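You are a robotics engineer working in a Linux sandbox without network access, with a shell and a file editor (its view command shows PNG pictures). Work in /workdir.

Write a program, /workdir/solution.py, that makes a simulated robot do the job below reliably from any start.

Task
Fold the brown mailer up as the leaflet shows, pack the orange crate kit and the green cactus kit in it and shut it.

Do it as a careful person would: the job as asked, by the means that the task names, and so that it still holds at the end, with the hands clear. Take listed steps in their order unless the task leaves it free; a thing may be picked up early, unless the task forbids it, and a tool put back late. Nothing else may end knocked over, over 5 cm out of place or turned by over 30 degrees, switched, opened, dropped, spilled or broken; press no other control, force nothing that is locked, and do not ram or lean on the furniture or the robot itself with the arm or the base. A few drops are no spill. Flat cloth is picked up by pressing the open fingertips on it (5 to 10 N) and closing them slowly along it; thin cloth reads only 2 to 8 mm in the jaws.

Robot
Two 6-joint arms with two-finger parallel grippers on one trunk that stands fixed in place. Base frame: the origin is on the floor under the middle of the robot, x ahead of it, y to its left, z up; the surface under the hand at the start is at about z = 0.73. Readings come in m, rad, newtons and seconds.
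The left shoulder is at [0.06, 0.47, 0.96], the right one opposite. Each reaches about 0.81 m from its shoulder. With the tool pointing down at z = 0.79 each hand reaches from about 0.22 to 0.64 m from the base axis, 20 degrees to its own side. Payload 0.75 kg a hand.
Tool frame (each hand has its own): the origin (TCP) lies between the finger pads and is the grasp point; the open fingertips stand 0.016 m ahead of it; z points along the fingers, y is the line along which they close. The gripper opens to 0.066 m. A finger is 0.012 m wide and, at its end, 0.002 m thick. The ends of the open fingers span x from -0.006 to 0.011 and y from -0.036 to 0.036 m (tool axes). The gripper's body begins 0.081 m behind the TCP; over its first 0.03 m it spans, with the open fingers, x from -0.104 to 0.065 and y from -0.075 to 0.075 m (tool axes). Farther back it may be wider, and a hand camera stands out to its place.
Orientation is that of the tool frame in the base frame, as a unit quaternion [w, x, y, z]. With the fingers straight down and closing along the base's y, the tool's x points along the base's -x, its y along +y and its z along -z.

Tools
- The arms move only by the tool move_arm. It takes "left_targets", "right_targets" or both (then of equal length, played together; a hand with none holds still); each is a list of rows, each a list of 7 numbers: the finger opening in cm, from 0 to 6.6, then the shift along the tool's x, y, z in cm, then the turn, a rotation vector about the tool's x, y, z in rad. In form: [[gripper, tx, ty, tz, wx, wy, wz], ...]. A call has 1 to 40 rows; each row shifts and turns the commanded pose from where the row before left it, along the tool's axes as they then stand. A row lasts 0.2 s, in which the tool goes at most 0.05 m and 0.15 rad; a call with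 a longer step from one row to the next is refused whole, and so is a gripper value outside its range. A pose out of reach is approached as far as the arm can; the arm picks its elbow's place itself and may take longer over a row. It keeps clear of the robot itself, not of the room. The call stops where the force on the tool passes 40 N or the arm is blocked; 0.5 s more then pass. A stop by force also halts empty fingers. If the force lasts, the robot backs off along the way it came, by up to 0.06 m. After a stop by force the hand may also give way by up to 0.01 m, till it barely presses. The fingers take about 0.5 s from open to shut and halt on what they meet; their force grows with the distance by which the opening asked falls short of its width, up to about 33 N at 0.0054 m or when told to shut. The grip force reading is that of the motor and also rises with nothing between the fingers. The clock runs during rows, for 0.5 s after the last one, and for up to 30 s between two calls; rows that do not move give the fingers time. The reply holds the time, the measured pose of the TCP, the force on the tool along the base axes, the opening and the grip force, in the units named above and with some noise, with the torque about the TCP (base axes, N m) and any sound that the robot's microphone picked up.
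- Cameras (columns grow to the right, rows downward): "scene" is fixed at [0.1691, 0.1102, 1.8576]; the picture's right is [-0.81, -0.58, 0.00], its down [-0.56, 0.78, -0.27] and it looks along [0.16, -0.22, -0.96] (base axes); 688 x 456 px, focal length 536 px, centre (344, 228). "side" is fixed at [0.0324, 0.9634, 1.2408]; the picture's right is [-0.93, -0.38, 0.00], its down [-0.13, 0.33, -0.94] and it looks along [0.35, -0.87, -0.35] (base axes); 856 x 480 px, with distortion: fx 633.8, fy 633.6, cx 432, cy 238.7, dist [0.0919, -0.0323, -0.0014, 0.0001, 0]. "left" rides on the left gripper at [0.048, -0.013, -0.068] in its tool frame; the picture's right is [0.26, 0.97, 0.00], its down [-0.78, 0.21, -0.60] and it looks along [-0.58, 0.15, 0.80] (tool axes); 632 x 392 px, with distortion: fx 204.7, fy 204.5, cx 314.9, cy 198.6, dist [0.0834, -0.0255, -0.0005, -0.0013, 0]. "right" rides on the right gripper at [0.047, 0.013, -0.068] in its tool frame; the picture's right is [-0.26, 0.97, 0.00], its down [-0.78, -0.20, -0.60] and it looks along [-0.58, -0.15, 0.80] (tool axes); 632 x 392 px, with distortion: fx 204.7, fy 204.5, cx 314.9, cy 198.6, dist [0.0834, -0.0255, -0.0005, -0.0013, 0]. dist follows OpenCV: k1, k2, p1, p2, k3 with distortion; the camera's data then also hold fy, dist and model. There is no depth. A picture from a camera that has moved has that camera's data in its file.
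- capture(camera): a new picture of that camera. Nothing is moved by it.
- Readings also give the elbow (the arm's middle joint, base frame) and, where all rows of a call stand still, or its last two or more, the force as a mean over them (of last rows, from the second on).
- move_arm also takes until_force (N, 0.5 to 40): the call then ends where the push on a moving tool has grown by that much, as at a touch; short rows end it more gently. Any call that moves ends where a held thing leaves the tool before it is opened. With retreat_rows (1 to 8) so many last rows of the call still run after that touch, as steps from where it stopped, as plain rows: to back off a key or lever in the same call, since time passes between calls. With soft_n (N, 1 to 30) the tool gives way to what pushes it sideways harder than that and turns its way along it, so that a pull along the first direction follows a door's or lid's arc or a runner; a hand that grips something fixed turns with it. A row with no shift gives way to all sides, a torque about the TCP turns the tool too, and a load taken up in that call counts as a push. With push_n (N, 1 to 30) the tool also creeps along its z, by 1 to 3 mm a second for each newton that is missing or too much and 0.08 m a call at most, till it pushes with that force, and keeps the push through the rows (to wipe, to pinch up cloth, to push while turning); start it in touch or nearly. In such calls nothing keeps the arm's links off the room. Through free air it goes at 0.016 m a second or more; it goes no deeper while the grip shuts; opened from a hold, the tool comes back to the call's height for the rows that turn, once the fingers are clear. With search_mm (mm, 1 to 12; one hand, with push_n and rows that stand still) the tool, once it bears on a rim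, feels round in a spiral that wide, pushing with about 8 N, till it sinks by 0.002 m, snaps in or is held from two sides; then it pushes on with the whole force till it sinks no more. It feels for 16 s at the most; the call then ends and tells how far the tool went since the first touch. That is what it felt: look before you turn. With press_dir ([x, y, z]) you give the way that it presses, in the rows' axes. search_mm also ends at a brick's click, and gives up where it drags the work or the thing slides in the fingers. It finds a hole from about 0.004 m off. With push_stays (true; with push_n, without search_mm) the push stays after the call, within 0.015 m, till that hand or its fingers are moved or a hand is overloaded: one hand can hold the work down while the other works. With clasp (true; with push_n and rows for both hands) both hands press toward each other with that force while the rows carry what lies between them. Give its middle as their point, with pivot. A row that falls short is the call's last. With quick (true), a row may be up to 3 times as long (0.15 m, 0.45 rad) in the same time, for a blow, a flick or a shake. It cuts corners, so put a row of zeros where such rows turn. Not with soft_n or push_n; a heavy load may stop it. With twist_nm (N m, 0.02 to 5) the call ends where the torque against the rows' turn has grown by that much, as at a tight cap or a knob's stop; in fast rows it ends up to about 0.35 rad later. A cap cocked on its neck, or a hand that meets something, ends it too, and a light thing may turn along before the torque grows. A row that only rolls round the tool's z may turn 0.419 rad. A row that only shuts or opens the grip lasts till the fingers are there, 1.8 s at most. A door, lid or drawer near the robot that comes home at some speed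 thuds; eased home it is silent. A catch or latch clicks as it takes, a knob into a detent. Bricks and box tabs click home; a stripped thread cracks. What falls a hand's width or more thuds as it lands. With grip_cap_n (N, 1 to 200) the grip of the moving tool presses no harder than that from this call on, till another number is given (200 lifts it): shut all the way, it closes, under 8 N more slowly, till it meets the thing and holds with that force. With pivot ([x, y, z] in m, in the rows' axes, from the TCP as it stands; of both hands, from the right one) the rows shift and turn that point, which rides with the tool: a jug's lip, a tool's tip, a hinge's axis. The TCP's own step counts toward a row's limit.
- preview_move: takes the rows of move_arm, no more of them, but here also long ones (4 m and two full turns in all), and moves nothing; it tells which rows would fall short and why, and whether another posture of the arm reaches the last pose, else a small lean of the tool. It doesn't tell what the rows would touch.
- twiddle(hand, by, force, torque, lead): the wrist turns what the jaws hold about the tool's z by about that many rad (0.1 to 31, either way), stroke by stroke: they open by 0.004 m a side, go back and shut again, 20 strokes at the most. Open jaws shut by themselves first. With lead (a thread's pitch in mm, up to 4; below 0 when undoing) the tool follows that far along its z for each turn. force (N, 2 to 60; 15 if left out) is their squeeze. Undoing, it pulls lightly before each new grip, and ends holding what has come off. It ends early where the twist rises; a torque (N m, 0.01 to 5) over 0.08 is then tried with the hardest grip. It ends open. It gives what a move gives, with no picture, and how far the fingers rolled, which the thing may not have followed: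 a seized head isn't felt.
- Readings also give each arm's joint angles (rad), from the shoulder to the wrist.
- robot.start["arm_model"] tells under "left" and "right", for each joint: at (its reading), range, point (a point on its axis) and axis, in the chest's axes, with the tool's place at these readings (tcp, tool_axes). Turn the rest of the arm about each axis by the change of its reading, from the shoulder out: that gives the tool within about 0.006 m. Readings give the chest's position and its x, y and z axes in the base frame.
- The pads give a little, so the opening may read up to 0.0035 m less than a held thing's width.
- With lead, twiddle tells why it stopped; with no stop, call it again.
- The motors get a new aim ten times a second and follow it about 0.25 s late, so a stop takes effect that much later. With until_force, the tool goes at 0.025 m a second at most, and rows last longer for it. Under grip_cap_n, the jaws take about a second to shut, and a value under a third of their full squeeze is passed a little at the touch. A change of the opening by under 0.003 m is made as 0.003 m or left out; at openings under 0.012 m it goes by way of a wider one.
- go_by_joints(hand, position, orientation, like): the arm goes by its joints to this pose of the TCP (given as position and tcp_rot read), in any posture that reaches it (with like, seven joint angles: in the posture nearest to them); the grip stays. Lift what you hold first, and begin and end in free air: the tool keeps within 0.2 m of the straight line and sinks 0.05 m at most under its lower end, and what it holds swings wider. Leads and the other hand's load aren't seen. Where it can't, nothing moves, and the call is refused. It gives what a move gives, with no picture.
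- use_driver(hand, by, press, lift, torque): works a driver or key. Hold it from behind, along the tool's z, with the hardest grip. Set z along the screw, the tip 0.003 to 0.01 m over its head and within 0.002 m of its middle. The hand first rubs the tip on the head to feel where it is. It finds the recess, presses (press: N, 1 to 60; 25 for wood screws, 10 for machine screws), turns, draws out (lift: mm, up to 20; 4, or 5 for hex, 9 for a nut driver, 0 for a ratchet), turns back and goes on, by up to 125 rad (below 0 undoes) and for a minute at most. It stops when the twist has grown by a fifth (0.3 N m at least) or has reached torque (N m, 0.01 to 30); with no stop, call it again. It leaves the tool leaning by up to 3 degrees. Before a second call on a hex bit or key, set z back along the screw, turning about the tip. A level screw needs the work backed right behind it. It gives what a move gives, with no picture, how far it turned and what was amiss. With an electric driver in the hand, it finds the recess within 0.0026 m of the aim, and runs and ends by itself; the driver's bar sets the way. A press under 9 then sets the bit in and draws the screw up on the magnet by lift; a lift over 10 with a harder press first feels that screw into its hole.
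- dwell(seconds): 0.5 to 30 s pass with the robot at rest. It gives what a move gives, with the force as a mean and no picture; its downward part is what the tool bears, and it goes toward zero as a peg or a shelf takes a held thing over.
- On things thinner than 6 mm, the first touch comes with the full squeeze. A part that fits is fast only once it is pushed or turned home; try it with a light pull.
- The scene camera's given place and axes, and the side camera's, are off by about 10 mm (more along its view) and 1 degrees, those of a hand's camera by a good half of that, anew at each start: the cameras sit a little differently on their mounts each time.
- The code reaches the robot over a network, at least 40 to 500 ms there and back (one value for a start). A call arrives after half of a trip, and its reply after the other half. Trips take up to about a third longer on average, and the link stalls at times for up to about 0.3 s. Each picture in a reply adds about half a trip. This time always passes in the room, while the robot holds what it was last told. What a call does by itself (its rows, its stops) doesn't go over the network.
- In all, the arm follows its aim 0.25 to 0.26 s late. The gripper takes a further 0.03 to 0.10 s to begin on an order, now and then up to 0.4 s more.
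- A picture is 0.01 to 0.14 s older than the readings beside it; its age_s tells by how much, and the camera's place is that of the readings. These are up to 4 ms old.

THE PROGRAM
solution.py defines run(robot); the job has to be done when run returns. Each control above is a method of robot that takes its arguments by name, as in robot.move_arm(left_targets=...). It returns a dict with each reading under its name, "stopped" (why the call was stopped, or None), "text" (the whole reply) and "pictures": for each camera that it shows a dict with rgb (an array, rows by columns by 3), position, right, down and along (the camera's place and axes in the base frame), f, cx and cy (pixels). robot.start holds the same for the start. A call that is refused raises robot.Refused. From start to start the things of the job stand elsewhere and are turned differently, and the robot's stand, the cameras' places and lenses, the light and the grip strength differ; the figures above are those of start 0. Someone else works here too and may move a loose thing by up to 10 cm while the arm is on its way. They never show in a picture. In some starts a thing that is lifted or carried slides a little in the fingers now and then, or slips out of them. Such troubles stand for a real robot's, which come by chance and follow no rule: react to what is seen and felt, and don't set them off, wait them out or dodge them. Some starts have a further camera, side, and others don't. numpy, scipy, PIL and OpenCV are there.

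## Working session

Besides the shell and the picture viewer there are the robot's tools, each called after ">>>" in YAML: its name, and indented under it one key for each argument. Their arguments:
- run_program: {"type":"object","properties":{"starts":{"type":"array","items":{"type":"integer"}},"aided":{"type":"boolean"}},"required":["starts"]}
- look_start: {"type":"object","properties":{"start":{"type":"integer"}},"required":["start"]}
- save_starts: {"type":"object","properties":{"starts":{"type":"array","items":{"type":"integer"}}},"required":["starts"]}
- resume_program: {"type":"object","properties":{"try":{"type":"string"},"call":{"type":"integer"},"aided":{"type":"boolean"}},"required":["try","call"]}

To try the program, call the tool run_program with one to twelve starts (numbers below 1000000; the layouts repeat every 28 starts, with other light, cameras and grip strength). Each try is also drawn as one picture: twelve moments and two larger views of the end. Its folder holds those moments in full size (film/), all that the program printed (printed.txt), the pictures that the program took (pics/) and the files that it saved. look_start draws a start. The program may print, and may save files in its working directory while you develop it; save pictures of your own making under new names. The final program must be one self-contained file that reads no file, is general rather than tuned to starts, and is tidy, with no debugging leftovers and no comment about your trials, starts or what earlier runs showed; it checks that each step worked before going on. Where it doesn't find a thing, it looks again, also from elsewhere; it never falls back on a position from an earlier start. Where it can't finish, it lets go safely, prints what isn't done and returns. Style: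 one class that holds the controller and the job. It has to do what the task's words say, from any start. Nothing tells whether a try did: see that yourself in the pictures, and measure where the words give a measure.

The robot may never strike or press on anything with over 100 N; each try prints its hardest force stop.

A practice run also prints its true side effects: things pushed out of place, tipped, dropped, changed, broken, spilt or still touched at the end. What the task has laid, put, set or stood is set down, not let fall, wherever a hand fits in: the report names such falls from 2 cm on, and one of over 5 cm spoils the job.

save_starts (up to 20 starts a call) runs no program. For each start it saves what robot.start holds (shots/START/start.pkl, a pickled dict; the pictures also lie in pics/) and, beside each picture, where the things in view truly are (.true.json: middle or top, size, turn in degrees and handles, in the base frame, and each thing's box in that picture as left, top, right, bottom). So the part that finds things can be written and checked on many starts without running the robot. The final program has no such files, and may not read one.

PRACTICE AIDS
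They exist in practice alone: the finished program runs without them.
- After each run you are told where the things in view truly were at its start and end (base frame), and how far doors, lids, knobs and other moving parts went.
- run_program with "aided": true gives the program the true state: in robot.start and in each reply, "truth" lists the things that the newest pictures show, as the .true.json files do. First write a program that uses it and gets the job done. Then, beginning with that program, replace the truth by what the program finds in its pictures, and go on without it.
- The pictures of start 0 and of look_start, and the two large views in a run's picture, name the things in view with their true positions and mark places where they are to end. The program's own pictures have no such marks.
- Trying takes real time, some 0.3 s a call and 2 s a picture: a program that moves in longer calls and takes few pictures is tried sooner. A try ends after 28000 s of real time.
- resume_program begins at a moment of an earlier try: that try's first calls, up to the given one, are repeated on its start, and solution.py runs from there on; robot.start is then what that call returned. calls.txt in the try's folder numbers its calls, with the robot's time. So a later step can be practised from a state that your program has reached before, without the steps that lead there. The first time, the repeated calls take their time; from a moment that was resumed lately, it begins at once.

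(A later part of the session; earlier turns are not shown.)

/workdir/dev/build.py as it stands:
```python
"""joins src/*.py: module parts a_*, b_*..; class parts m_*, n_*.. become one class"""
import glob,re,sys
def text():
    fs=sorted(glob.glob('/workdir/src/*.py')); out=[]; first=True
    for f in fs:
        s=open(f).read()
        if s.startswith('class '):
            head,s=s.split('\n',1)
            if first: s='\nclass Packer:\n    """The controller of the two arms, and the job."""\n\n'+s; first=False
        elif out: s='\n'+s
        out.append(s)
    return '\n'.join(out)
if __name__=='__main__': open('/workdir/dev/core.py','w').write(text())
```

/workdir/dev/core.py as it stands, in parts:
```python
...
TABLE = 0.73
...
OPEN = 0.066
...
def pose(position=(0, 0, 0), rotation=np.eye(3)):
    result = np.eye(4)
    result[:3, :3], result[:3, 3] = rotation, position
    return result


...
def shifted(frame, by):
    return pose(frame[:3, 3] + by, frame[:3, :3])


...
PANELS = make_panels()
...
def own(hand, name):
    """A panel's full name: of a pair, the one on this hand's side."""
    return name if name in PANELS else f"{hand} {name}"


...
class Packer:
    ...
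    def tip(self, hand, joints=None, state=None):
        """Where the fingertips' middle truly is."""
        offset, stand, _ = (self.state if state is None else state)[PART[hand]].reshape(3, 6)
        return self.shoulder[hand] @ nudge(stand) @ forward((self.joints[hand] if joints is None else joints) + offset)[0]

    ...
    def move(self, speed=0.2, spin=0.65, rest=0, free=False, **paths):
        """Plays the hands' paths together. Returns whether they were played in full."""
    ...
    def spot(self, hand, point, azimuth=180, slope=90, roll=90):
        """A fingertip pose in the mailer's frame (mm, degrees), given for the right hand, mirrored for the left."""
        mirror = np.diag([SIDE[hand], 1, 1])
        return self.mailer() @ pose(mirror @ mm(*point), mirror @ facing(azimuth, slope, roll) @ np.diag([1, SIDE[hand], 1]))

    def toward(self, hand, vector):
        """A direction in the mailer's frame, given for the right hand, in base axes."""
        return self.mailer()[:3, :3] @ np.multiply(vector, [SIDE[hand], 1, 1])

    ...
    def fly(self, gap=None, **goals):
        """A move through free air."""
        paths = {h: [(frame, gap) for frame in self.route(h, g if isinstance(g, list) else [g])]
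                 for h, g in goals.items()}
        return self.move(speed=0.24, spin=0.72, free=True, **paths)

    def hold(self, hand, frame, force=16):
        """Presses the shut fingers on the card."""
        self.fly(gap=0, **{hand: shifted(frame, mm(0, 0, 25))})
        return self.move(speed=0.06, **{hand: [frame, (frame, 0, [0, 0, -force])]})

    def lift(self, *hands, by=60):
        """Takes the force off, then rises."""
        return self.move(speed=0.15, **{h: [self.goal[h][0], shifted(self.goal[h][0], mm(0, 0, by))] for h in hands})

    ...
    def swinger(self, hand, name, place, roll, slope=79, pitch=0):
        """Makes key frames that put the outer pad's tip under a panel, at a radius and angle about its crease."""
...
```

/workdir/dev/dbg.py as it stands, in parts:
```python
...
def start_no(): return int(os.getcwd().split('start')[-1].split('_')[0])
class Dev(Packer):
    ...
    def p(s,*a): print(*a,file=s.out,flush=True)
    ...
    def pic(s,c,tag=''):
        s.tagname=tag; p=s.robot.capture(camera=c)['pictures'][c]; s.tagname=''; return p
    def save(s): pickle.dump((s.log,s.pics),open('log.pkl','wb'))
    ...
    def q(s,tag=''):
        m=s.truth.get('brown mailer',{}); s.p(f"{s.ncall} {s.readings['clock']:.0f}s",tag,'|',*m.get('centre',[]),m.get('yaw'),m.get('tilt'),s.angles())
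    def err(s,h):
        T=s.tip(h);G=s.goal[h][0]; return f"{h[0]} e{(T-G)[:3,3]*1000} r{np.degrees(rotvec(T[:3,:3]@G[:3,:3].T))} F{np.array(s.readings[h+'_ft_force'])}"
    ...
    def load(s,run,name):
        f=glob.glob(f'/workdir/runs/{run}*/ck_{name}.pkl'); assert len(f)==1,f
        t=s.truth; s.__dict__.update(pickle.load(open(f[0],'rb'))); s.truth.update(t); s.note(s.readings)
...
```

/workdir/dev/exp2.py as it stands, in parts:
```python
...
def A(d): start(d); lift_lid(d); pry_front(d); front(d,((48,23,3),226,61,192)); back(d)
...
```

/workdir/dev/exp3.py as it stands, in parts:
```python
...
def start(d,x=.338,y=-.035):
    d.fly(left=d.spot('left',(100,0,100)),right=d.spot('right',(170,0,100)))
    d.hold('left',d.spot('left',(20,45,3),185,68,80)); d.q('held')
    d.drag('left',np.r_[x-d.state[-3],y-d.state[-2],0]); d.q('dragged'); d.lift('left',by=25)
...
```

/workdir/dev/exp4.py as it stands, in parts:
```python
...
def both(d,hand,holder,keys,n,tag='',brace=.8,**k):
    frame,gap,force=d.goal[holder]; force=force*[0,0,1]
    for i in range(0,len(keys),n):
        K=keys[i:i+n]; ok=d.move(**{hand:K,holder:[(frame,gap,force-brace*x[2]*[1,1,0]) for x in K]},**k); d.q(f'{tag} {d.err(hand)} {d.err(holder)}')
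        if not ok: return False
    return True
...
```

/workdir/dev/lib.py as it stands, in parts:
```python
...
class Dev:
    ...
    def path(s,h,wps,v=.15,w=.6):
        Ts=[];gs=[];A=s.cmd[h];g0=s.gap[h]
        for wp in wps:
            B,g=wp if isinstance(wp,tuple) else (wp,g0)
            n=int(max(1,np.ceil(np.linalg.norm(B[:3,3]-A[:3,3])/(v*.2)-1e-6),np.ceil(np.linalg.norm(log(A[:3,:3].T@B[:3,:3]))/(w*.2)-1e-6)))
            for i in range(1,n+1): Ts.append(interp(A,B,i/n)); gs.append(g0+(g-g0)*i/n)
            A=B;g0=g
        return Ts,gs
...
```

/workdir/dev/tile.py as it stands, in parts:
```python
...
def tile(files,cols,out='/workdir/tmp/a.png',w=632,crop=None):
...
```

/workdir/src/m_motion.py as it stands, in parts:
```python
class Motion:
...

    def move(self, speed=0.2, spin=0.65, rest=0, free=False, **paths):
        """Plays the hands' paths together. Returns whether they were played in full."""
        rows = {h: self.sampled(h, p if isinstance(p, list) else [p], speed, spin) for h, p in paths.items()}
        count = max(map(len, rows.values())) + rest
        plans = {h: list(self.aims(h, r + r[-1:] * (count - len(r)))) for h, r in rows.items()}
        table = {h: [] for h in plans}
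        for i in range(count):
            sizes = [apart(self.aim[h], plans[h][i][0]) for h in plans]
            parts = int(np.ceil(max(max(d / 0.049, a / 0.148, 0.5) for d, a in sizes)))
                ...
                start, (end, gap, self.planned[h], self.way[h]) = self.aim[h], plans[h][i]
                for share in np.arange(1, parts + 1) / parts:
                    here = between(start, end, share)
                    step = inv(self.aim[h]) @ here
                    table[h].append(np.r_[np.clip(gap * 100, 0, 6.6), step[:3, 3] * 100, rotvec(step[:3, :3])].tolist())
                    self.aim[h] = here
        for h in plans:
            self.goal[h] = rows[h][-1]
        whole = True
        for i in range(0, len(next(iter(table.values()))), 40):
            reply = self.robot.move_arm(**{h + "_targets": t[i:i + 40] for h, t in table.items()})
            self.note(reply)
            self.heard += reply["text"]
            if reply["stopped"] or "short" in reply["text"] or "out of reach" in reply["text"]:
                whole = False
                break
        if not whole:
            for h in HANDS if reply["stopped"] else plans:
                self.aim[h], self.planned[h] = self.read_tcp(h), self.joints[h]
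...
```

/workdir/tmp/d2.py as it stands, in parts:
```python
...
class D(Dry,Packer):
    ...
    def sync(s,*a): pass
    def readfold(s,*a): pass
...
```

```bash
cd /workdir; cut -c1-250 runs/020_start49/log.txt | sed -E 's/ r\[[^]]*\]//g'; echo; cut -c1-250 runs/021_start77/log.txt| sed -E 's/ r\[[^]]*\]//g'
```

```text
170 254s press r e[-0.2  2.   2.2] F[ -6.  -19.5  10.7] l e[-1.4 -1.8 -0.1] F[-1.3 14.9 22.7] | 0.402 -0.039 0.731 -92.0 0 bw=56 fw=1 lbe=72 rbe=87
171 256s swing r e[-0.4  0.  -2.5] F[ -1.  -14.   -0.6] l e[-1.6 -2.   0.2] F[-5.1 18.  21.1] | 0.402 -0.039 0.731 -92.0 0 bw=56 fw=1 lbe=72 rbe=87 riw=18 rwt=14
172 258s swing r e[  7.9 -18.    0.2] F[-11.7 -17.8  12.8] l e[-0.2  0.1  0.2] F[ 1.9 -0.8 19.7] | 0.404 -0.036 0.731 -90.0 0 bw=56 fw=1 lbe=72 rbe=87 riw=48 rwt=4
173 260s swing r e[ 7.6 11.  15.1] F[ 3.6  4.  12.7] l e[0.1 0.5 0.2] F[ 1.3  0.7 19.7] | 0.405 -0.035 0.731 -90.0 0 bw=56 fw=1 lbe=72 rbe=87 riw=110 rlw=64
174 262s swing r e[0.4 1.2 0.8] F[1.6 0.  4.6] l e[0.2 0.6 0.4] F[ 1.1  0.9 20.7] | 0.405 -0.035 0.731 -90.0 0 bw=56 fw=1 lbe=72 rbe=87 riw=135 rlw=64 rwt=9
175 263s swing r e[0.2 1.2 1.3] F[-0.4  0.1  5.1] l e[0.2 0.6 0.4] F[ 1.3  0.5 20.2] | 0.405 -0.035 0.731 -90.0 0 bw=56 fw=1 lbe=72 rbe=87 riw=141 rlw=64 rwt=9
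176 267s top | 0.405 -0.035 0.731 -90.0 0 bw=56 fw=1 lbe=72 rbe=87 riw=142 rlw=64 rwt=8
178 270s L | 0.405 -0.035 0.731 -90.0 0 bw=56 fw=1 lbe=72 rbe=87 riw=82 rlw=64 row=1 rwt=1
182 274s press r e[-0.1  4.7  2.3] F[ -7.9 -21.5   8.4] l e[ 0.4 -1.   0.4] F[ 0.7 11.  22.6] | 0.405 -0.035 0.731 -90.0 0 bw=56 fw=1 lbe=72 rbe=87 riw=85 row=1 rwt=2
183 276s swing r e[-0.9  5.  -2.2] F[  1.6 -11.1  -2.9] l e[ 0.6 -2.6  0.4] F[ 0.3 10.8 20.8] | 0.405 -0.035 0.731 -90.0 0 bw=56 fw=1 lbe=72 rbe=87 riw=84 rlw=64 row=30 rwt=2
184 278s swing r e[-2.  -0.1 -1.7] F[-7.9 -7.5  1.1] l e[ 0.5 -2.6  0.7] F[ 1.8 -0.5 18.5] | 0.405 -0.036 0.731 -90.0 0 bw=56 fw=1 lbe=72 rbe=87 riw=82 rlw=64 row=61 rwt=1
185 279s swing r e[-0.7 -1.8 -3. ] F[ 6.3  6.4 -4.2] l e[ 0.5 -2.6  0.7] F[ 3.5 -4.4 18. ] | 0.405 -0.036 0.731 -90.0 0 bw=56 fw=1 lbe=72 rbe=87 riw=81 rlw=64 row=83 rwt=1
186 286s top | 0.405 -0.036 0.731 -90.0 0 bw=56 fw=1 lbe=72 rbe=87 riw=81 rlw=64 row=82 rwt=1
188 288s down | 0.405 -0.036 0.731 -90.0 0 bw=56 fw=1 lbe=72 rbe=87 riw=81 rlw=64 row=46 rwt=1
189 289s clear | 0.405 -0.036 0.731 -90.0 0 bw=56 fw=1 lbe=72 rbe=87 riw=81 rlw=64 row=46 rwt=1
CHECKPOINT rightL call 190 clock 289.1
192 292s roll r e[ 0.4  1.3 -0.4] F[-5.  -3.6  5.4] g31.6 | 0.405 -0.036 0.731 -90.0 0 bw=56 fw=1 lbe=72 rbe=87 riw=104 rlw=64 row=46 rwt=3
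193 294s roll r e[ 1.6  0.6 -0. ] F[-0.8 -1.5 -5.8] g34.9 | 0.405 -0.036 0.731 -90.0 0 bw=56 fw=1 lbe=72 rbe=87 riw=97 rlw=64 row=58 rwt=2
194 295s roll r e[ 2.8 -0.1 -0.7] F[ 0.5 -2.1 -5.5] g34.9 | 0.405 -0.036 0.731 -90.0 0 bw=56 fw=1 lbe=72 rbe=87 riw=94 rlw=64 row=72 rwt=2
195 296s roll r e[3.2 0.3 0.1] F[-5.9 -5.5  3.4] g37.9 | 0.405 -0.035 0.731 -90.0 0 bw=56 fw=1 lbe=72 rbe=87 riw=89 rlw=64 row=86 rwt=2
196 298s roll r e[3.5 4.5 4.9] F[-3.6 -4.1  6.1] g35.1 | 0.405 -0.035 0.731 -90.0 0 bw=56 fw=1 lbe=72 rbe=96 riw=101 rlw=64 row=93 rwt=3
197 299s roll r e[ 4.3 11.1 16.6] F[-8.6 -8.8 19.5] g33.6 | 0.405 -0.035 0.731 -90.0 0 bw=58 fw=1 lbe=72 rbe=103 riw=92 rlw=64 row=97 rwt=12
198 300s roll r e[ 4.6 14.6 24. ] F[-11.  -12.8  26.1] g30.9 | 0.405 -0.035 0.731 -90.0 0 bw=58 fw=1 lbe=72 rbe=99 riw=104 rlw=64 row=95 rwt=3
199 301s roll r e[ 5.  16.  29.1] F[-6.5 -2.2 36.6] g29.0 | 0.405 -0.035 0.731 -90.0 0 bw=58 fw=1 lbe=72 rbe=96 riw=109 rlw=64 row=93
201 303s squeezed 0.0239 r e[ 5.3 11.7 28.2] F[-8.7 -6.1 32.5] | 0.405 -0.035 0.731 -90.0 0 bw=58 fw=1 lbe=72 rbe=90 riw=119 rlw=64 row=91
202 304s down 8 r e[ 5.7 10.5 27.3] F[-3.8 -1.2 35.8] | 0.405 -0.035 0.731 -90.0 0 bw=59 fw=1 lbe=72 rbe=90 riw=118 rlw=64 row=90 rwt=5
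203 306s down 16 r e[ 5.5 10.1 26.6] F[-4.  -1.6 38.3] | 0.405 -0.035 0.731 -90.0 0 bw=59 fw=1 lbe=72 rbe=90 riw=119 rlw=64 row=90 rwt=7
   TEXT right hand out of reach, approached as far as the arm can: row 1 (row 1: the arm can't take that pose from this posture; short by 0.0 m and 0.052 rad)
205 309s opened | 0.405 -0.035 0.731 -90.0 0 bw=60 fw=1 lbe=72 rbe=89 riw=116 rlw=64 row=88 rwt=6
206 310s up | 0.405 -0.035 0.731 -90.0 0 bw=60 fw=1 lbe=72 rbe=85 riw=92 rlw=64 row=64 rwt=2
CHECKPOINT rightdone call 208 clock 309.9

61 90s press l e[ 1.3 -0.8  2. ] F[-19.4   5.7   8.2] r e[-1.1  4.9  2.8] F[ 9.6 -3.6 16.4] | 0.392 -0.043 0.731 -91.0 0 bw=30 lid=-1 rlw=51
   STOPPED stopped in row 2 (right hand): the force on the tool passed its limit at 40 N (the readings are from after the
62 91s swing l e[0. 0. 0.] F[-1.9  6.1  2. ] r e[0. 0. 0.] F[ 0.1 -0.2  0.6] | 0.4 -0.041 0.731 -94.0 0 bw=31 fw=1 lid=-1
64 93s released | 0.4 -0.041 0.731 -94.0 0 bw=31 fw=1 lid=-1
```

```bash
cd /workdir; ls runs/020_start49 runs/021_start77 | tr '\n' ' '; python3 - <<'E'
import pickle,numpy as np
np.set_printoptions(precision=3,suppress=True,linewidth=200)
log,pics=pickle.load(open('runs/021_start77/log.pkl','rb'))
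for r in log[-5:]:
    print(r['clock'],r.get('stopped'))
    for h in('left','right'): print('  ',h,np.array(r[h+'_position']),np.array(r[h+'_joint angles']),r[h+'_ft_force'],r[h+'_moment'])
E
tail -8 runs/021_start77/calls.txt | cut -c1-300; cat dev/tile.py
```

```text
runs/020_start49: calls.txt ck_rightL.pkl ck_rightdone.pkl film film.png log.pkl log.txt p_00_right.png p_01_right.png p_02_right.png p_03_right.png p_04_right.png p_05_right.png p_06_scene.png pics printed.txt solution.py  runs/021_start77: calls.txt film film.png log.pkl log.txt p_00_left.png p_01_side.png p_02_side.png pics printed.txt solution.py 87.0 None
   left [ 0.297 -0.005  0.776] [ 1.194  0.799  0.     1.321 -0.279  0.953 -0.377] [-3.4, 11.3, 3.0] [0.14, 0.01, -0.07]
   right [ 0.401 -0.058  0.746] [0.689 0.791 0.    1.637 1.136 0.586 1.274] [-1.4, -3.7, 21.9] [0.13, 0.26, 0.18]
88.7 None
   left [ 0.297 -0.006  0.75 ] [ 1.192  0.855  0.     1.309 -0.283  0.916 -0.37 ] [-8.9, 17.0, 12.0] [-0.01, 0.33, -0.24]
   right [ 0.401 -0.058  0.746] [0.689 0.791 0.    1.637 1.138 0.586 1.274] [-1.4, -3.2, 21.8] [0.18, 0.3, 0.17]
90.0 None
   left [ 0.302 -0.007  0.751] [ 1.178  0.859  0.     1.295 -0.264  0.916 -0.384] [-19.4, 5.7, 8.2] [0.47, 0.51, 0.03]
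   right [ 0.401 -0.058  0.746] [0.691 0.791 0.    1.635 1.131 0.588 1.281] [9.6, -3.6, 16.4] [0.1, -0.22, -0.15]
91.2 stopped in row 2 (right hand): the force on the tool passed its limit at 40 N (the readings are from after the stop); the commanded pose is now the measured one
   left [ 0.306 -0.004  0.753] [ 1.169  0.855  0.     1.297 -0.262  0.923 -0.379] [-1.9, 6.1, 2.0] [0.12, -0.02, 0.02]
   right [ 0.4   -0.057  0.747] [0.693 0.789 0.    1.632 1.121 0.593 1.292] [0.1, -0.2, 0.6] [0.0, 0.04, 0.04]
93.4 None
   left [ 0.302 -0.007  0.812] [ 1.182  0.745  0.     1.288 -0.257  1.03  -0.422] [5.8, -11.4, -4.4] [-0.03, 0.0, -0.15]
   right [ 0.401 -0.057  0.747] [0.693 0.789 0.    1.632 1.124 0.59  1.288] [1.3, 2.0, 0.3] [-0.03, 0.11, 0.04]
57 85.8 s capture
58 86.0 s capture
59 87.0 s move_arm
60 88.7 s move_arm
61 90.0 s move_arm
62 91.2 s move_arm
63 91.4 s capture
64 93.4 s move_arm
import cv2,numpy as np,sys,glob,os
def tile(files,cols,out='/workdir/tmp/a.png',w=632,crop=None):
    ims=[]
    for f in files:
        im=cv2.imread(f) if isinstance(f,str) else f
        if crop is not None: im=im[crop[1]:crop[3],crop[0]:crop[2]]
        im=cv2.resize(im,(w,int(im.shape[0]*w/im.shape[1])),interpolation=cv2.INTER_AREA if w<im.shape[1] else cv2.INTER_CUBIC)
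        if isinstance(f,str): cv2.putText(im,os.path.basename(f)[2:-4],(4,14),0,.5,(0,255,255),1)
        ims.append(im)
    H=max(i.shape[0] for i in ims); ims=[np.pad(i,((0,H-i.shape[0]),(0,0),(0,0))) for i in ims]
    while len(ims)%cols: ims.append(ims[0]*0)
    cv2.imwrite(out,np.vstack([np.hstack(ims[i:i+cols]) for i in range(0,len(ims),cols)]))
def lastrun(): return sorted(glob.glob('/workdir/runs/*'),key=lambda s:int(os.path.basename(s).split('_')[0]))[-1]
if __name__=='__main__':
    # tile.py run pattern[,pattern] cols width [crop]
    r=lastrun() if sys.argv[1]=='-' else glob.glob(f'/workdir/runs/{int(sys.argv[1]):03d}_*')[0]
    fs=[f for p in sys.argv[2].split(',') for f in sorted(glob.glob(f'{r}/p_{p}.png'),key=os.path.getmtime)]
    tile(fs,int(sys.argv[3]),w=int(sys.argv[4]),crop=list(map(int,sys.argv[5].split(','))) if len(sys.argv)>5 else None)
```

```bash
cd /workdir; python3 -c "
import sys; sys.path.insert(0,'dev')
from tile import *
tile(['runs/021_start77/p_01_side.png','runs/021_start77/p_00_left.png','runs/020_start49/p_02_right.png','runs/020_start49/p_04_right.png'],2,w=640)"
```

```text
(no output)
```

View /workdir/tmp/a.png

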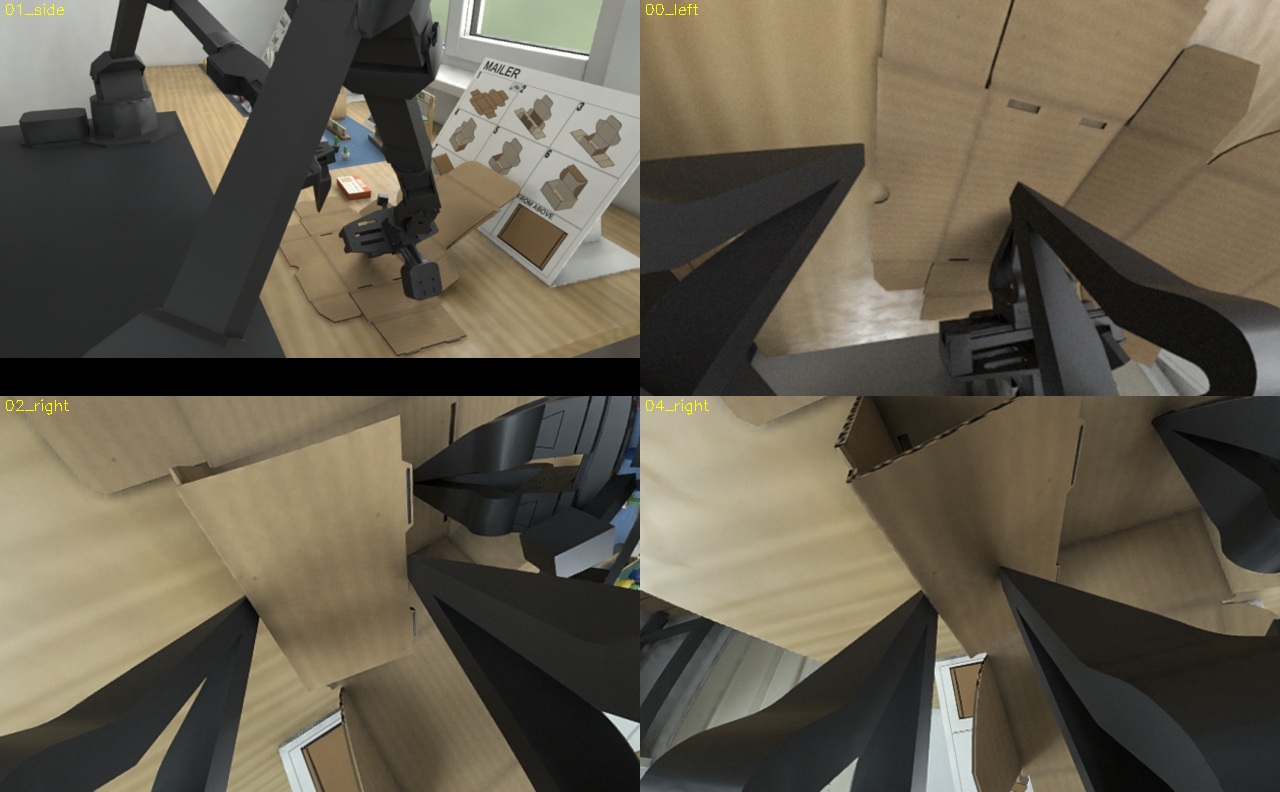

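```bash
cd /workdir; cat >> dev/exp4.py <<'E'
def front2(d,holder,place=42,squeeze=9,force=16,n=1,gap=0):
    d.sync(); d.p('---',holder,place,squeeze,force)
    d.fly(gap=OPEN,left=d.spot('left',(55,-90,60),90,79,-90))
    d.hold('right',d.spot('right',(*holder[:2],3),*holder[2:]),force)
    key=d.swinger('left','front',place,-90); r=63.5
    d.fly(gap=OPEN,left=key(r+6,0,25)[0])
    d.move(speed=.04,left=[key(r+6,0,-2.5),key(r+1,0,-2.5)])
    both(d,'left','right',[key(r,0,-2,p) for p in np.linspace(0,squeeze,4)[1:]],3,'press')
    for i,a in enumerate((3,6,9,12,16,20,26,32)):
        ok=both(d,'left','right',[key(r,a,0,squeeze)],1,f'a{a}')
        if a in(9,20): d.pic('side')
        if not ok: break
    d.readfold('front'); done=d.fold['front']>15; d.fold['front']=0
    if not done: d.move(left=[key(r+12,5,10)]); d.lift('left','right',by=40)
    return done
E
cat > solution.py <<'E'
import sys; sys.path.insert(0,'/workdir/dev')
from dbg import *
import exp4 as X
def run(robot):
    d=Dev(robot)
    try:
        d.load('019_start77','lid'); d.ncall=52
        d.fly(gap=OPEN,left=[d.spot('left',(130,-40,100),180,85,0),d.spot('left',(130,-70,90),90,79,-90)],right=[d.spot('right',(130,30,170),180,80,100),d.spot('right',(60,0,90),190,60,180)])
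        X.front2(d,(4,8,186,52,183)) or X.front2(d,(25,-5,186,62,183),50,7,18)
    finally: d.save()
E
```

```text
(no output)
```

>>> resume_program:
  try: "019_start77"
  call: 52
  aided: true

```text
start 77: the program ran to its end; ended at 118 s after 37 calls; force stops 1, the hardest at 40 N; side effects: none; picture: runs/022_start77/film.png
truly, at the start (base frame, m): brown mailer middle [0.297, -0.045, 0.731], turned -93.0 degrees; orange crate kit middle [0.491, 0.193, 0.738], turned -96.0 degrees; brown mailer inside top [0.301, -0.046, 0.733], turned -93.0 degrees; green cactus kit middle [0.346, 0.296, 0.739], turned -103.0 degrees; brown mailer front wall middle [0.209, -0.04, 0.731], turned to 0.0 degrees (shut 90.0, open 0.0); brown mailer back wall middle [0.385, -0.051, 0.731], turned to -0.0 degrees (shut 90.0, open 0.0); brown mailer left outer wall middle [0.304, 0.074, 0.731], turned to -0.0 degrees (shut 90.0, open 0.0); brown mailer right outer wall middle [0.29, -0.165, 0.731], turned to -0.0 degrees (shut 90.0, open 0.0); brown mailer left front ear middle [0.217, 0.07, 0.731], turned to -0.0 degrees (shut 90.0, open 0.0); brown mailer right front ear middle [0.204, -0.15, 0.731], turned to -0.0 degrees (shut 90.0, open 0.0); brown mailer left inner wall middle [0.308, 0.143, 0.731], turned to 0.0 degrees (shut 90.0, open 0.0); brown mailer left back ear middle [0.39, 0.059, 0.731], turned to 0.0 degrees (shut 90.0, open 0.0); brown mailer right back ear middle [0.377, -0.16, 0.731], turned to 0.0 degrees (shut 90.0, open 0.0); brown mailer left wall top middle [0.306, 0.109, 0.731], turned to 0.0 degrees (shut 90.0, open 0.0); brown mailer right wall top middle [0.288, -0.2, 0.731], turned to 0.0 degrees (shut 90.0, open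 0.0); brown mailer lid middle [0.471, -0.056, 0.731], turned to -0.0 degrees (shut 90.0, open 0.0)
truly, at the end (base frame, m): brown mailer middle [0.429, -0.039, 0.731], turned -102.0 degrees; orange crate kit middle [0.533, 0.2, 0.738], turned -60.0 degrees; brown mailer inside top [0.433, -0.04, 0.733], turned -102.0 degrees; green cactus kit middle [0.346, 0.296, 0.739], turned -103.0 degrees; brown mailer front wall middle [0.343, -0.021, 0.732], turned to 0.2 degrees (shut 90.0, open 0.0); brown mailer right outer wall middle [0.404, -0.157, 0.732], turned to 0.6 degrees (shut 90.0, open 0.0); brown mailer back wall middle [0.511, -0.057, 0.748], turned to 30.9 degrees (shut 90.0, open 0.0); brown mailer left front ear middle [0.367, 0.086, 0.732], turned to 0.4 degrees (shut 90.0, open 0.0); brown mailer right back ear middle [0.486, -0.164, 0.747], turned to 0.1 degrees (shut 90.0, open 0.0); brown mailer right front ear middle [0.321, -0.129, 0.732], turned to 1.1 degrees (shut 90.0, open 0.0); brown mailer right wall top middle [0.396, -0.191, 0.732], turned to -0.1 degrees (shut 90.0, open 0.0); brown mailer left outer wall middle [0.454, 0.078, 0.732], turned to 0.2 degrees (shut 90.0, open 0.0); brown mailer right inner wall middle [0.389, -0.224, 0.732], turned to -0.1 degrees (shut 90.0, open 0.0); brown mailer right lid wing middle [0.555, -0.16, 0.807], turned to 51.0 degrees (shut 90.0, open 0.0); brown mailer lid middle [0.583, -0.072, 0.792], turned to -0.6 degrees (shut 90.0, open 0.0); brown mailer left back ear middle [0.532, 0.051, 0.747], turned to 0.2 degrees (shut 90.0, open 0.0)
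truly, parts that move: brown mailer front wall turns from 90 (shut) to 0 (open) degrees: 0 at the start, 0 to 12 on the way, 0.2 at the end; brown mailer back wall turns from 90 (shut) to 0 (open) degrees: -0 at the start, -0 to 31 on the way, 30.9 at the end; brown mailer left outer wall turns from 90 (shut) to 0 (open) degrees: -0 at the start, -0 to 0.3 on the way, 0.2 at the end; brown mailer right outer wall turns from 90 (shut) to 0 (open) degrees: -0 at the start, -0 to 0.8 on the way, 0.6 at the end; brown mailer left front ear turns from 90 (shut) to 0 (open) degrees: -0 at the start, -0 to 0.4 on the way, 0.4 at the end; brown mailer right front ear turns from 90 (shut) to 0 (open) degrees: -0 at the start, -0 to 1.1 on the way, 1.1 at the end; brown mailer left inner wall turns from 90 (shut) to 0 (open) degrees: 0 at the start, 0 to 0 on the way, 0 at the end; brown mailer left back ear turns from 90 (shut) to 0 (open) degrees: 0 at the start, 0 to 0.2 on the way, 0.2 at the end
```

```bash
cd /workdir; cat > dev/L <<'E'
#!/bin/bash
# L run [from] [to]: compact log
f=$(ls -d /workdir/runs/$(printf %03d ${1%%_*})_*${2:-}* | head -1)/log.txt
sed -E 's/ r\[[^]]*\]//g; s/\[ +/[/g; s/ +/ /g; s/ \]/]/g; s/ 0\.73[12] / /' $f | cut -c1-230 | sed -n "${3:-1},${4:-400}p"
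E
chmod +x dev/L; dev/L 22
```

```text
--- (4, 8, 186, 52, 183) 42 9 16
 STOPPED stopped in row 3 (right hand): the force on the tool passed its limit at 40 N (the readings are from after the
59 89s press l e[0. 0. 0.] F[-0.6 1.3 0.6] r e[0. 0. 0.] F[1. 1.8 -0.4] | 0.395 -0.042 -92.0 0 bw=30 lid=-1 rlw=51
60 90s a3 l e[29.8 15.9 -2.6] F[0.7 -10. -4.8] r e[-25.2 18.1 -0.3] F[-1.2 -6.5 7.9] | 0.416 -0.038 -97.0 0 bw=30 fw=2
61 91s a6 l e[31.9 18.8 -4.8] F[0.4 -6.2 -6.6] r e[-27.6 20.2 -0.3] F[-1.1 -3.7 6.] | 0.417 -0.038 -99.0 0 bw=30 fw=3
62 92s a9 l e[33.4 21.2 -6.] F[-0.6 -4.1 -7.1] r e[-29. 20.9 -0.3] F[0.8 -2.4 4.1] | 0.418 -0.038 -100.0 0 bw=30 fw=5
64 93s a12 l e[34.2 22.6 -6.8] F[-2.1 0.3 -7.5] r e[-29.9 21.4 -0.1] F[1.3 -1.8 4.3] | 0.419 -0.038 -100.0 0 bw=30 fw=7
65 94s a16 l e[33.8 22.7 -7.6] F[-3.2 -0.8 -8.5] r e[-29.9 21.6 0.] F[3.9 1. 4.4] | 0.419 -0.038 -100.0 0 bw=30 fw=10
66 95s a20 l e[33. 22.5 -9.3] F[-1.4 -4.9 -9.1] r e[-29.9 21.5 0.] F[1. -0.3 4.1] | 0.419 -0.038 -100.0 0 bw=30 fw=12
68 96s a26 l e[40.6 22.9 -4.3] F[-0.2 -1.1 -5.4] r e[-30.6 21.3 -0.4] F[1.1 0.3 3.3] | 0.419 -0.037 -100.0 0 bw=31
69 97s a32 l e[37.5 22.3 -5.8] F[-1.7 -1.5 -6.5] r e[-30.7 21.3 -0.4] F[-1. -1.5 4.] | 0.418 -0.037 -100.0 0 bw=31
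--- (25, -5, 186, 62, 183) 50 7 18
77 108s press l e[2.7 0.8 2.6] F[-12.6 5.3 5.1] r e[2.3 -0.2 2.2] F[7.9 -7.4 18.9] | 0.428 -0.041 -100.0 0 bw=30 rfe=1
78 108s a3 l e[4.5 2.9 -1.6] F[-9.8 4.5 -3.] r e[1.7 0.2 2.2] F[7.3 -4.6 17.9] | 0.429 -0.041 -101.0 0 bw=31 fw=1 rfe=1 row=1
79 109s a6 l e[4.6 3.2 -4.8] F[-4.9 -5.7 -5.5] r e[1.7 0.1 2.1] F[8.1 -4.1 18.7] | 0.429 -0.041 -101.0 0 bw=31 fw=1 rfe=1 row=1
80 110s a9 l e[4.4 3.1 -7.5] F[-3.7 -10.5 -6.9] r e[1.6 0.2 2.1] F[6.8 -7.5 18.9] | 0.429 -0.041 -101.0 0 bw=31 fw=2 rfe=1 row=1
82 111s a12 l e[4.3 4. -7.6] F[-5.8 -2.1 -7.] r e[1.5 0.5 2.1] F[10.9 -2.9 19.2] | 0.429 -0.04 -101.0 0 bw=31 fw=5 rfe=1 row=1
83 112s a16 l e[4.1 4.9 -7.9] F[-4.6 -5.1 -7.9] r e[1.3 0.7 2.1] F[9.1 -2.7 17.9] | 0.429 -0.04 -101.0 0 bw=31 fw=8 rfe=1 row=1
84 113s a20 l e[30.4 17.4 -1.4] F[0.5 0. -5.] r e[0.7 1.6 2.1] F[7. -5.6 20.] | 0.429 -0.04 -102.0 0 bw=31 rfe=1 row=1
86 114s a26 l e[28.9 17.6 -3.1] F[0.8 -0.8 -4.9] r e[0.4 1.5 2.1] F[5. -5.8 18.2] | 0.429 -0.04 -102.0 0 bw=31 rfe=1 row=1
87 115s a32 l e[26.3 17.8 -5.3] F[-0.8 0.1 -5.5] r e[0.1 1.5 2.3] F[11.5 -1.1 19.9] | 0.428 -0.04 -102.0 0 bw=31 rfe=1 row=1
```

```bash
cd /workdir; python3 - <<'E'
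p='src/m_motion.py'; s=open(p).read()
s=s.replace("rest=0, free=False, **paths):","rest=0, free=False, grip=None, **paths):")
s=s.replace('''        whole = True
''','''        whole, options = True, {} if grip is None else {"grip_cap_n": grip}
''').replace("for h, t in table.items()})","for h, t in table.items()}, **options)")
open(p,'w').write(s)
E
python3 dev/build.py
cat >> dev/exp4.py <<'E'
def lever(d,h,name,place,roll,reach,top=40,grip=12,down=20):
    _,point,axis,_=PANELS[own('right',name)]; out=np.array([-axis[1],axis[0],0]); crease=np.r_[point+place*np.abs(axis),3]
    az=np.degrees(np.arctan2(-out[1],-out[0]))
    def at(a,back=0,z=0):
        T=d.spot(h,crease+out*(reach+back-66)+[0,0,z],az,87.4+a,roll); across=T[:3,1]*np.sign(T[:3,1]@d.toward(h,out))
        return shifted(T,across*.033)
    F=[0,0,-down]
    d.fly(gap=OPEN,**{h:at(-1,3.5,20)}); d.move(speed=.05,**{h:[at(-1,3.5),(at(-1,3.5),OPEN,F),(at(0,3.5),OPEN,F)]}); d.q('down '+d.err(h))
    d.move(rest=4,grip=grip,**{h:(at(0,2),.052,F)}); d.q(f"squeezed {d.readings[h+'_finger_gap']} {d.readings[h+'_grasp_force']} "+d.err(h))
    for A in((3,6),(9,12),(16,20),(25,30),(35,top)):
        d.move(**{h:[(at(a,2),.052,F) for a in A]}); d.q(f"a{A[-1]} {d.readings[h+'_finger_gap']} "+d.err(h))
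    d.pic('side' if 'side' in d.robot.start['pictures'] or start_no()==77 else h)
    d.move(**{h:[(at(a,2),.052,F) for a in (30,22,15)]}); d.move(grip=200,rest=2,**{h:[(at(15,2),OPEN,F)]}); d.q('opened')
    d.move(speed=.1,**{h:[at(15,3),at(10,12,25)]}); d.q('left it')
E
cat > solution.py <<'E'
import sys; sys.path.insert(0,'/workdir/dev')
from dbg import *
import exp4 as X
def run(robot):
    d=Dev(robot)
    try:
        d.load('019_start77','lid'); d.ncall=52
        d.fly(gap=OPEN,left=[d.spot('left',(130,-40,100),180,85,0),d.spot('left',(60,-70,90),90,85,-90)],right=[d.spot('right',(170,30,170),180,80,100)])
        d.sync(); X.lever(d,'left','front',28,-90,63.5); d.fly(left=d.spot('left',(130,-70,130),90,85,-90))
        d.sync(); d.fly(right=d.spot('right',(190,0,80),180,85,90)); X.lever(d,'right','inner',0,90,62,grip=9)
    finally: d.save()
E
```

```text
(no output)
```

>>> resume_program:
  try: "019_start77"
  call: 52
  aided: true

```text
start 77: the program crashed; ended at 90 s after 9 calls; force stops 0; side effects: mailer front is still touched; picture: runs/023_start77/film.png
truly, at the start (base frame, m): brown mailer middle [0.297, -0.045, 0.731], turned -93.0 degrees; orange crate kit middle [0.491, 0.193, 0.738], turned -96.0 degrees; brown mailer inside top [0.301, -0.046, 0.733], turned -93.0 degrees; green cactus kit middle [0.346, 0.296, 0.739], turned -103.0 degrees; brown mailer front wall middle [0.209, -0.04, 0.731], turned to 0.0 degrees (shut 90.0, open 0.0); brown mailer back wall middle [0.385, -0.051, 0.731], turned to -0.0 degrees (shut 90.0, open 0.0); brown mailer left outer wall middle [0.304, 0.074, 0.731], turned to -0.0 degrees (shut 90.0, open 0.0); brown mailer right outer wall middle [0.29, -0.165, 0.731],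 turned to -0.0 degrees (shut 90.0, open 0.0); brown mailer left front ear middle [0.217, 0.07, 0.731], turned to -0.0 degrees (shut 90.0, open 0.0); brown mailer right front ear middle [0.204, -0.15, 0.731], turned to -0.0 degrees (shut 90.0, open 0.0); brown mailer left inner wall middle [0.308, 0.143, 0.731], turned to 0.0 degrees (shut 90.0, open 0.0); brown mailer left back ear middle [0.39, 0.059, 0.731], turned to 0.0 degrees (shut 90.0, open 0.0); brown mailer right back ear middle [0.377, -0.16, 0.731], turned to 0.0 degrees (shut 90.0, open 0.0); brown mailer left wall top middle [0.306, 0.109, 0.731], turned to 0.0 degrees (shut 90.0, open 0.0); brown mailer right wall top middle [0.288, -0.2, 0.731], turned to 0.0 degrees (shut 90.0, open 0.0); brown mailer lid middle [0.471, -0.056, 0.731], turned to -0.0 degrees (shut 90.0, open 0.0)
truly, at the end (base frame, m): brown mailer middle [0.391, -0.044, 0.732], turned -91.0 degrees; orange crate kit middle [0.491, 0.193, 0.738], turned -96.0 degrees; brown mailer inside top [0.395, -0.044, 0.733], turned -91.0 degrees; green cactus kit middle [0.346, 0.296, 0.739], turned -103.0 degrees; brown mailer front wall middle [0.304, -0.042, 0.731], turned to 0.1 degrees (shut 90.0, open 0.0); brown mailer left front ear middle [0.307, 0.068, 0.732], turned to 0.1 degrees (shut 90.0, open 0.0); brown mailer left outer wall middle [0.394, 0.076, 0.732], turned to 0.1 degrees (shut 90.0, open 0.0); brown mailer right front ear middle [0.302, -0.152, 0.732], turned to 0.4 degrees (shut 90.0, open 0.0); brown mailer left wall top middle [0.395, 0.111, 0.732], turned to 0.0 degrees (shut 90.0, open 0.0); brown mailer right outer wall middle [0.388, -0.164, 0.732], turned to 0.2 degrees (shut 90.0, open 0.0); brown mailer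 back wall middle [0.475, -0.046, 0.748], turned to 30.2 degrees (shut 90.0, open 0.0); brown mailer right lid wing middle [0.539, -0.139, 0.806], turned to 51.2 degrees (shut 90.0, open 0.0); brown mailer left back ear middle [0.476, 0.064, 0.747], turned to 0.2 degrees (shut 90.0, open 0.0); brown mailer left inner wall middle [0.396, 0.145, 0.732], turned to -0.0 degrees (shut 90.0, open 0.0); brown mailer right back ear middle [0.471, -0.156, 0.747], turned to 0.1 degrees (shut 90.0, open 0.0); brown mailer right inner wall middle [0.386, -0.233, 0.732], turned to -0.2 degrees (shut 90.0, open 0.0)
truly, parts that move: brown mailer front wall turns from 90 (shut) to 0 (open) degrees: 0 at the start, -0.6 to 0.2 on the way, 0.1 at the end; brown mailer back wall turns from 90 (shut) to 0 (open) degrees: -0 at the start, -0 to 30.2 on the way, 30.2 at the end; brown mailer left outer wall turns from 90 (shut) to 0 (open) degrees: -0 at the start, -0 to 0.1 on the way, 0.1 at the end; brown mailer right outer wall turns from 90 (shut) to 0 (open) degrees: -0 at the start, -0 to 0.2 on the way, 0.2 at the end; brown mailer left front ear turns from 90 (shut) to 0 (open) degrees: -0 at the start, -0 to 0.1 on the way, 0.1 at the end; brown mailer right front ear turns from 90 (shut) to 0 (open) degrees: -0 at the start, -0 to 0.4 on the way, 0.4 at the end; brown mailer left inner wall turns from 90 (shut) to 0 (open) degrees: 0 at the start, 0 to 0 on the way, -0 at the end; brown mailer left back ear turns from 90 (shut) to 0 (open) degrees: 0 at the start, 0 to 0.2 on the way, 0.2 at the end
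Traceback (most recent call last):
  File "solution.py", line 9, in run
    d.sync(); X.lever(d,'left','front',28,-90,63.5); d.fly(left=d.spot('left',(130,-70,130),90,85,-90))
              ~~~~~~~^^^^^^^^^^^^^^^^^^^^^^^^^^^^^^
  File "/workdir/dev/exp4.py", line 71, in lever
    d.pic('side' if 'side' in d.robot.start['pictures'] or start_no()==77 else h)
                                                           ^^^^^^^^
NameError: name 'start_no' is not defined
```

```bash
cd /workdir; dev/L 23
```

```text
55 83s down l e[5. -3.2 2.6] F[1. -1.2 20.5] | 0.391 -0.044 -91.0 0 bw=30 fw=-1 rlw=51
56 85s squeezed 0.0524 0.3 l e[-2.4 -3.2 1.8] F[-3.2 2.7 22.8] | 0.391 -0.044 -91.0 0 bw=30 fw=-1 rlw=51
57 86s a6 0.052 l e[-2.4 -2.8 -1.3] F[-4.4 4.8 19.2] | 0.391 -0.044 -91.0 0 bw=30 rlw=51
58 87s a12 0.0517 l e[-2.3 -2.9 -1.8] F[-5.4 5.6 19.7] | 0.391 -0.044 -91.0 0 bw=30 rlw=51
59 88s a20 0.0507 l e[-2.2 -3.2 -2.7] F[-7.6 7.9 22.] | 0.391 -0.044 -91.0 0 bw=30 rlw=51
 TEXT left hand out of reach, approached as far as the arm can: row 2 (row 2: joint 2 at its end (1 is at the shoulder); short by 0.004 m and 0.07 rad)
60 89s a30 0.0503 l e[0. 0. 0.] F[-6.8 9.2 20.8] | 0.391 -0.044 -91.0 0 bw=30 rlw=51
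 TEXT left hand out of reach, approached as far as the arm can: row 1 (row 1: joint 2 at its end (1 is at the shoulder); short by 0.009 m and 0.052 rad)
61 90s a40 0.0503 l e[0. 0. 0.] F[-8.4 9.8 22.1] | 0.391 -0.044 -91.0 0 bw=30 rlw=51
```

```bash
cd /workdir; python3 - <<'E'
p='dev/exp4.py'; s=open(p).read()
s=s[:s.index('def lever(')]+'''def lever(d,h,name,place,roll,reach,top=24,grip=11,down=24):
    _,point,axis,_=PANELS[own('right',name)]; out=np.array([-axis[1],axis[0],0]); crease=np.r_[point+place*np.abs(axis),3]
    az=np.degrees(np.arctan2(-out[1],-out[0]))
    key=lambda r,z,sl:d.swinger(h,name,place,roll,sl)(r,0,z)[0]
    F=[0,0,-down]; G=lambda:f"g{d.readings[h+'_finger_gap']*1000:.1f} f{d.readings[h+'_grasp_force']} "+d.err(h)
    d.fly(gap=OPEN,**{h:key(reach+9,20,81)}); d.move(speed=.04,**{h:[key(reach+9,-2.5,81),key(reach-3,-2.5,81)]}); d.q('edge '+G())
    pad=d.tip(h); across=pad[:3,1]*np.sign(pad[:3,1]@d.toward(h,out)); o=pad[:3,3]+across*.033; o[2]=TABLE
    def at(a):
        R=d.spot(h,(0,0,0),az,87.4+a,roll)[:3,:3]; ac=R[:,1]*np.sign(R[:,1]@d.toward(h,out))
        return pose(o-ac*.033 if a<0 else o-d.toward(h,out)*.066+[0,0,.003]+ac*.033,R)
    d.move(**{h:[(at(-5),OPEN,np.multiply(F,.5)),(at(-2),OPEN,F),(at(0),OPEN,F)]}); d.q('down '+G())
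    d.move(rest=4,grip=6,**{h:(at(0),.054,F)}); d.q("squeezed "+G())
    d.move(**{h:(at(2),.054,F)}); d.q("2 "+G()); d.move(rest=1,grip=grip,**{h:(at(3),.054,F)}); d.q("3 "+G())
    for A in((5,7),(9,12),(15,18),(21,top)):
        d.move(**{h:[(at(a),.054,F) for a in A]}); d.q(f"a{A[-1]} "+G())
    d.pic('side')
    d.move(**{h:[(at(a),.054,F) for a in (18,12)]}); d.move(grip=200,rest=2,**{h:[(at(10),OPEN,F)]}); d.q('opened')
    d.move(speed=.1,**{h:[at(10),shifted(at(5),d.toward(h,out*.01)+[0,0,.025])]}); d.q('left it')
'''
open(p,'w').write(s)
E
```

```text
(no output)
```

>>> resume_program:
  try: "019_start77"
  call: 52
  aided: true

```text
start 77: the program ran to its end; ended at 127 s after 31 calls; force stops 0; side effects: none; picture: runs/024_start77/film.png
truly, at the start (base frame, m): brown mailer middle [0.297, -0.045, 0.731], turned -93.0 degrees; orange crate kit middle [0.491, 0.193, 0.738], turned -96.0 degrees; brown mailer inside top [0.301, -0.046, 0.733], turned -93.0 degrees; green cactus kit middle [0.346, 0.296, 0.739], turned -103.0 degrees; brown mailer front wall middle [0.209, -0.04, 0.731], turned to 0.0 degrees (shut 90.0, open 0.0); brown mailer back wall middle [0.385, -0.051, 0.731], turned to -0.0 degrees (shut 90.0, open 0.0); brown mailer left outer wall middle [0.304, 0.074, 0.731], turned to -0.0 degrees (shut 90.0, open 0.0); brown mailer right outer wall middle [0.29, -0.165, 0.731], turned to -0.0 degrees (shut 90.0, open 0.0); brown mailer left front ear middle [0.217, 0.07, 0.731], turned to -0.0 degrees (shut 90.0, open 0.0); brown mailer right front ear middle [0.204, -0.15, 0.731], turned to -0.0 degrees (shut 90.0, open 0.0); brown mailer left inner wall middle [0.308, 0.143, 0.731], turned to 0.0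 degrees (shut 90.0, open 0.0); brown mailer left back ear middle [0.39, 0.059, 0.731], turned to 0.0 degrees (shut 90.0, open 0.0); brown mailer right back ear middle [0.377, -0.16, 0.731], turned to 0.0 degrees (shut 90.0, open 0.0); brown mailer left wall top middle [0.306, 0.109, 0.731], turned to 0.0 degrees (shut 90.0, open 0.0); brown mailer right wall top middle [0.288, -0.2, 0.731], turned to 0.0 degrees (shut 90.0, open 0.0); brown mailer lid middle [0.471, -0.056, 0.731], turned to -0.0 degrees (shut 90.0, open 0.0)
truly, at the end (base frame, m): brown mailer middle [0.393, -0.036, 0.732], turned -92.0 degrees; orange crate kit middle [0.491, 0.193, 0.738], turned -96.0 degrees; brown mailer inside top [0.397, -0.036, 0.733], turned -92.0 degrees; green cactus kit middle [0.346, 0.296, 0.739], turned -103.0 degrees; brown mailer right inner wall middle [0.386, -0.224, 0.735], turned to 5.5 degrees (shut 90.0, open 0.0); brown mailer right wall top middle [0.387, -0.19, 0.732], turned to 0.3 degrees (shut 90.0, open 0.0); brown mailer right outer wall middle [0.388, -0.155, 0.732], turned to -0.1 degrees (shut 90.0, open 0.0); brown mailer right back ear middle [0.471, -0.148, 0.747], turned to 0.1 degrees (shut 90.0, open 0.0); brown mailer right front ear middle [0.302, -0.142, 0.732], turned to 0.4 degrees (shut 90.0, open 0.0); brown mailer left front ear middle [0.31, 0.078, 0.732], turned to 0.0 degrees (shut 90.0, open 0.0); brown mailer left outer wall middle [0.397, 0.084, 0.732], turned to 0.1 degrees (shut 90.0, open 0.0); brown mailer left wall top middle [0.398, 0.119, 0.732], turned to 0.0 degrees (shut 90.0, open 0.0); brown mailer left inner wall middle [0.4, 0.153, 0.732], turned to -0.0 degrees (shut 90.0, open 0.0); brown mailer right lid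 wing middle [0.539, -0.133, 0.806], turned to 51.2 degrees (shut 90.0, open 0.0); brown mailer front wall middle [0.305, -0.032, 0.732], turned to 0.2 degrees (shut 90.0, open 0.0); brown mailer left back ear middle [0.479, 0.071, 0.747], turned to 0.2 degrees (shut 90.0, open 0.0)
truly, parts that move: brown mailer front wall turns from 90 (shut) to 0 (open) degrees: 0 at the start, 0 to 10 on the way, 0.2 at the end; brown mailer back wall turns from 90 (shut) to 0 (open) degrees: -0 at the start, -0 to 30.2 on the way, 30.1 at the end; brown mailer left outer wall turns from 90 (shut) to 0 (open) degrees: -0 at the start, -0 to 0.2 on the way, 0.1 at the end; brown mailer right outer wall turns from 90 (shut) to 0 (open) degrees: -0 at the start, -0.2 to 0.3 on the way, -0.1 at the end; brown mailer left front ear turns from 90 (shut) to 0 (open) degrees: -0 at the start, -0 to -0 on the way, 0 at the end; brown mailer right front ear turns from 90 (shut) to 0 (open) degrees: -0 at the start, -0 to 0.4 on the way, 0.4 at the end; brown mailer left inner wall turns from 90 (shut) to 0 (open) degrees: 0 at the start, 0 to 0 on the way, -0 at the end; brown mailer left back ear turns from 90 (shut) to 0 (open) degrees: 0 at the start, 0 to 0.2 on the way, 0.2 at the end
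```

```bash
cd /workdir; dev/L 24
```

```text
55 83s edge g66.0 f0.1 l e[-7.4 -2.8 2.6] F[-8.5 14. 7.8] | 0.391 -0.044 -91.0 0 bw=30 rlw=51
56 85s down g65.6 f0.0 l e[-0.1 0.3 -0.4] F[-3.7 7.8 25.5] | 0.391 -0.044 -91.0 0 bw=30 rlw=51
57 91s squeezed g64.9 f6.3 l e[-0.3 0.3 -0.4] F[-3.5 3.9 24.8] | 0.391 -0.044 -91.0 0 bw=30 rlw=51
58 92s 2 g60.2 f5.9 l e[2.4 0.4 -1.] F[-2.2 2.7 23.3] | 0.391 -0.044 -91.0 0 bw=30 rlw=51
59 94s 3 g59.8 f8.9 l e[2.3 0.3 -0.9] F[-5.4 8.3 24.5] | 0.391 -0.044 -91.0 0 bw=30 fw=1 rlw=51
60 95s a7 g59.8 f9.2 l e[2.3 0.3 -0.9] F[-4.9 8.7 24.6] | 0.391 -0.044 -91.0 0 bw=30 fw=5 rlw=51
61 96s a12 g59.8 f8.9 l e[2.3 0.1 -1.] F[-7.4 9.2 25.4] | 0.391 -0.044 -91.0 0 bw=30 fw=10 rlw=51
62 97s a18 g54.7 f0.1 l e[5.2 -0. -2.5] F[-6.4 10. 24.5] | 0.391 -0.044 -91.0 0 bw=30 rlw=51
63 98s a24 g54.1 f0.1 l e[5.2 -2.1 -3.2] F[-7.6 10.5 25.9] | 0.391 -0.044 -91.0 0 bw=30 rlw=51
66 100s opened | 0.391 -0.044 -91.0 0 bw=30 rlw=51
67 102s left it | 0.391 -0.043 -92.0 0 bw=30 rlw=51
71 108s edge g66.0 f0.0 r e[0.9 3.4 3.6] F[-5.4 -5. 3.4] | 0.392 -0.038 -92.0 0 rlw=51
72 109s down g65.6 f0.0 r e[-0.3 1.5 0.2] F[-2.1 -3. 22.1] | 0.393 -0.036 -92.0 0 rlw=51
73 116s squeezed g63.2 f6.7 r e[0.1 0.3 -0.3] F[0.4 -2.2 23.] | 0.393 -0.036 -92.0 0 rlw=51
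74 117s 2 g62.9 f5.7 r e[0.2 0.4 -0.7] F[-2.6 -5.3 19.4] | 0.393 -0.036 -92.0 0 riw=1 rlw=51
75 118s 3 g62.9 f7.4 r e[-0. 0.5 -0.6] F[-2.9 -6.4 22.2] | 0.393 -0.036 -92.0 0 riw=3 rlw=51
76 119s a7 g62.6 f6.7 r e[0. 0.7 -0.7] F[-3.2 -6.6 22.9] | 0.393 -0.036 -92.0 0 riw=6 rlw=51 rwt=1
77 120s a12 g62.6 f7.4 r e[0.3 0.4 -0.5] F[-6.4 -7.5 24.] | 0.393 -0.036 -92.0 0 riw=11 rlw=51 rwt=1
78 122s a18 g62.2 f7.6 r e[0.2 0.6 -0.6] F[-8.4 -10.3 24.9] | 0.393 -0.036 -92.0 0 bw=30 riw=14 rlw=51 rwt=4
79 123s a24 g62.2 f7.5 r e[0.5 0.7 -1.3] F[-12.1 -12.3 28.6] | 0.393 -0.036 -92.0 0 bw=30 riw=20 rlw=51 rwt=4
82 126s opened | 0.393 -0.036 -92.0 0 riw=6 rlw=51
83 127s left it | 0.393 -0.036 -92.0 0 riw=6 rlw=51
```

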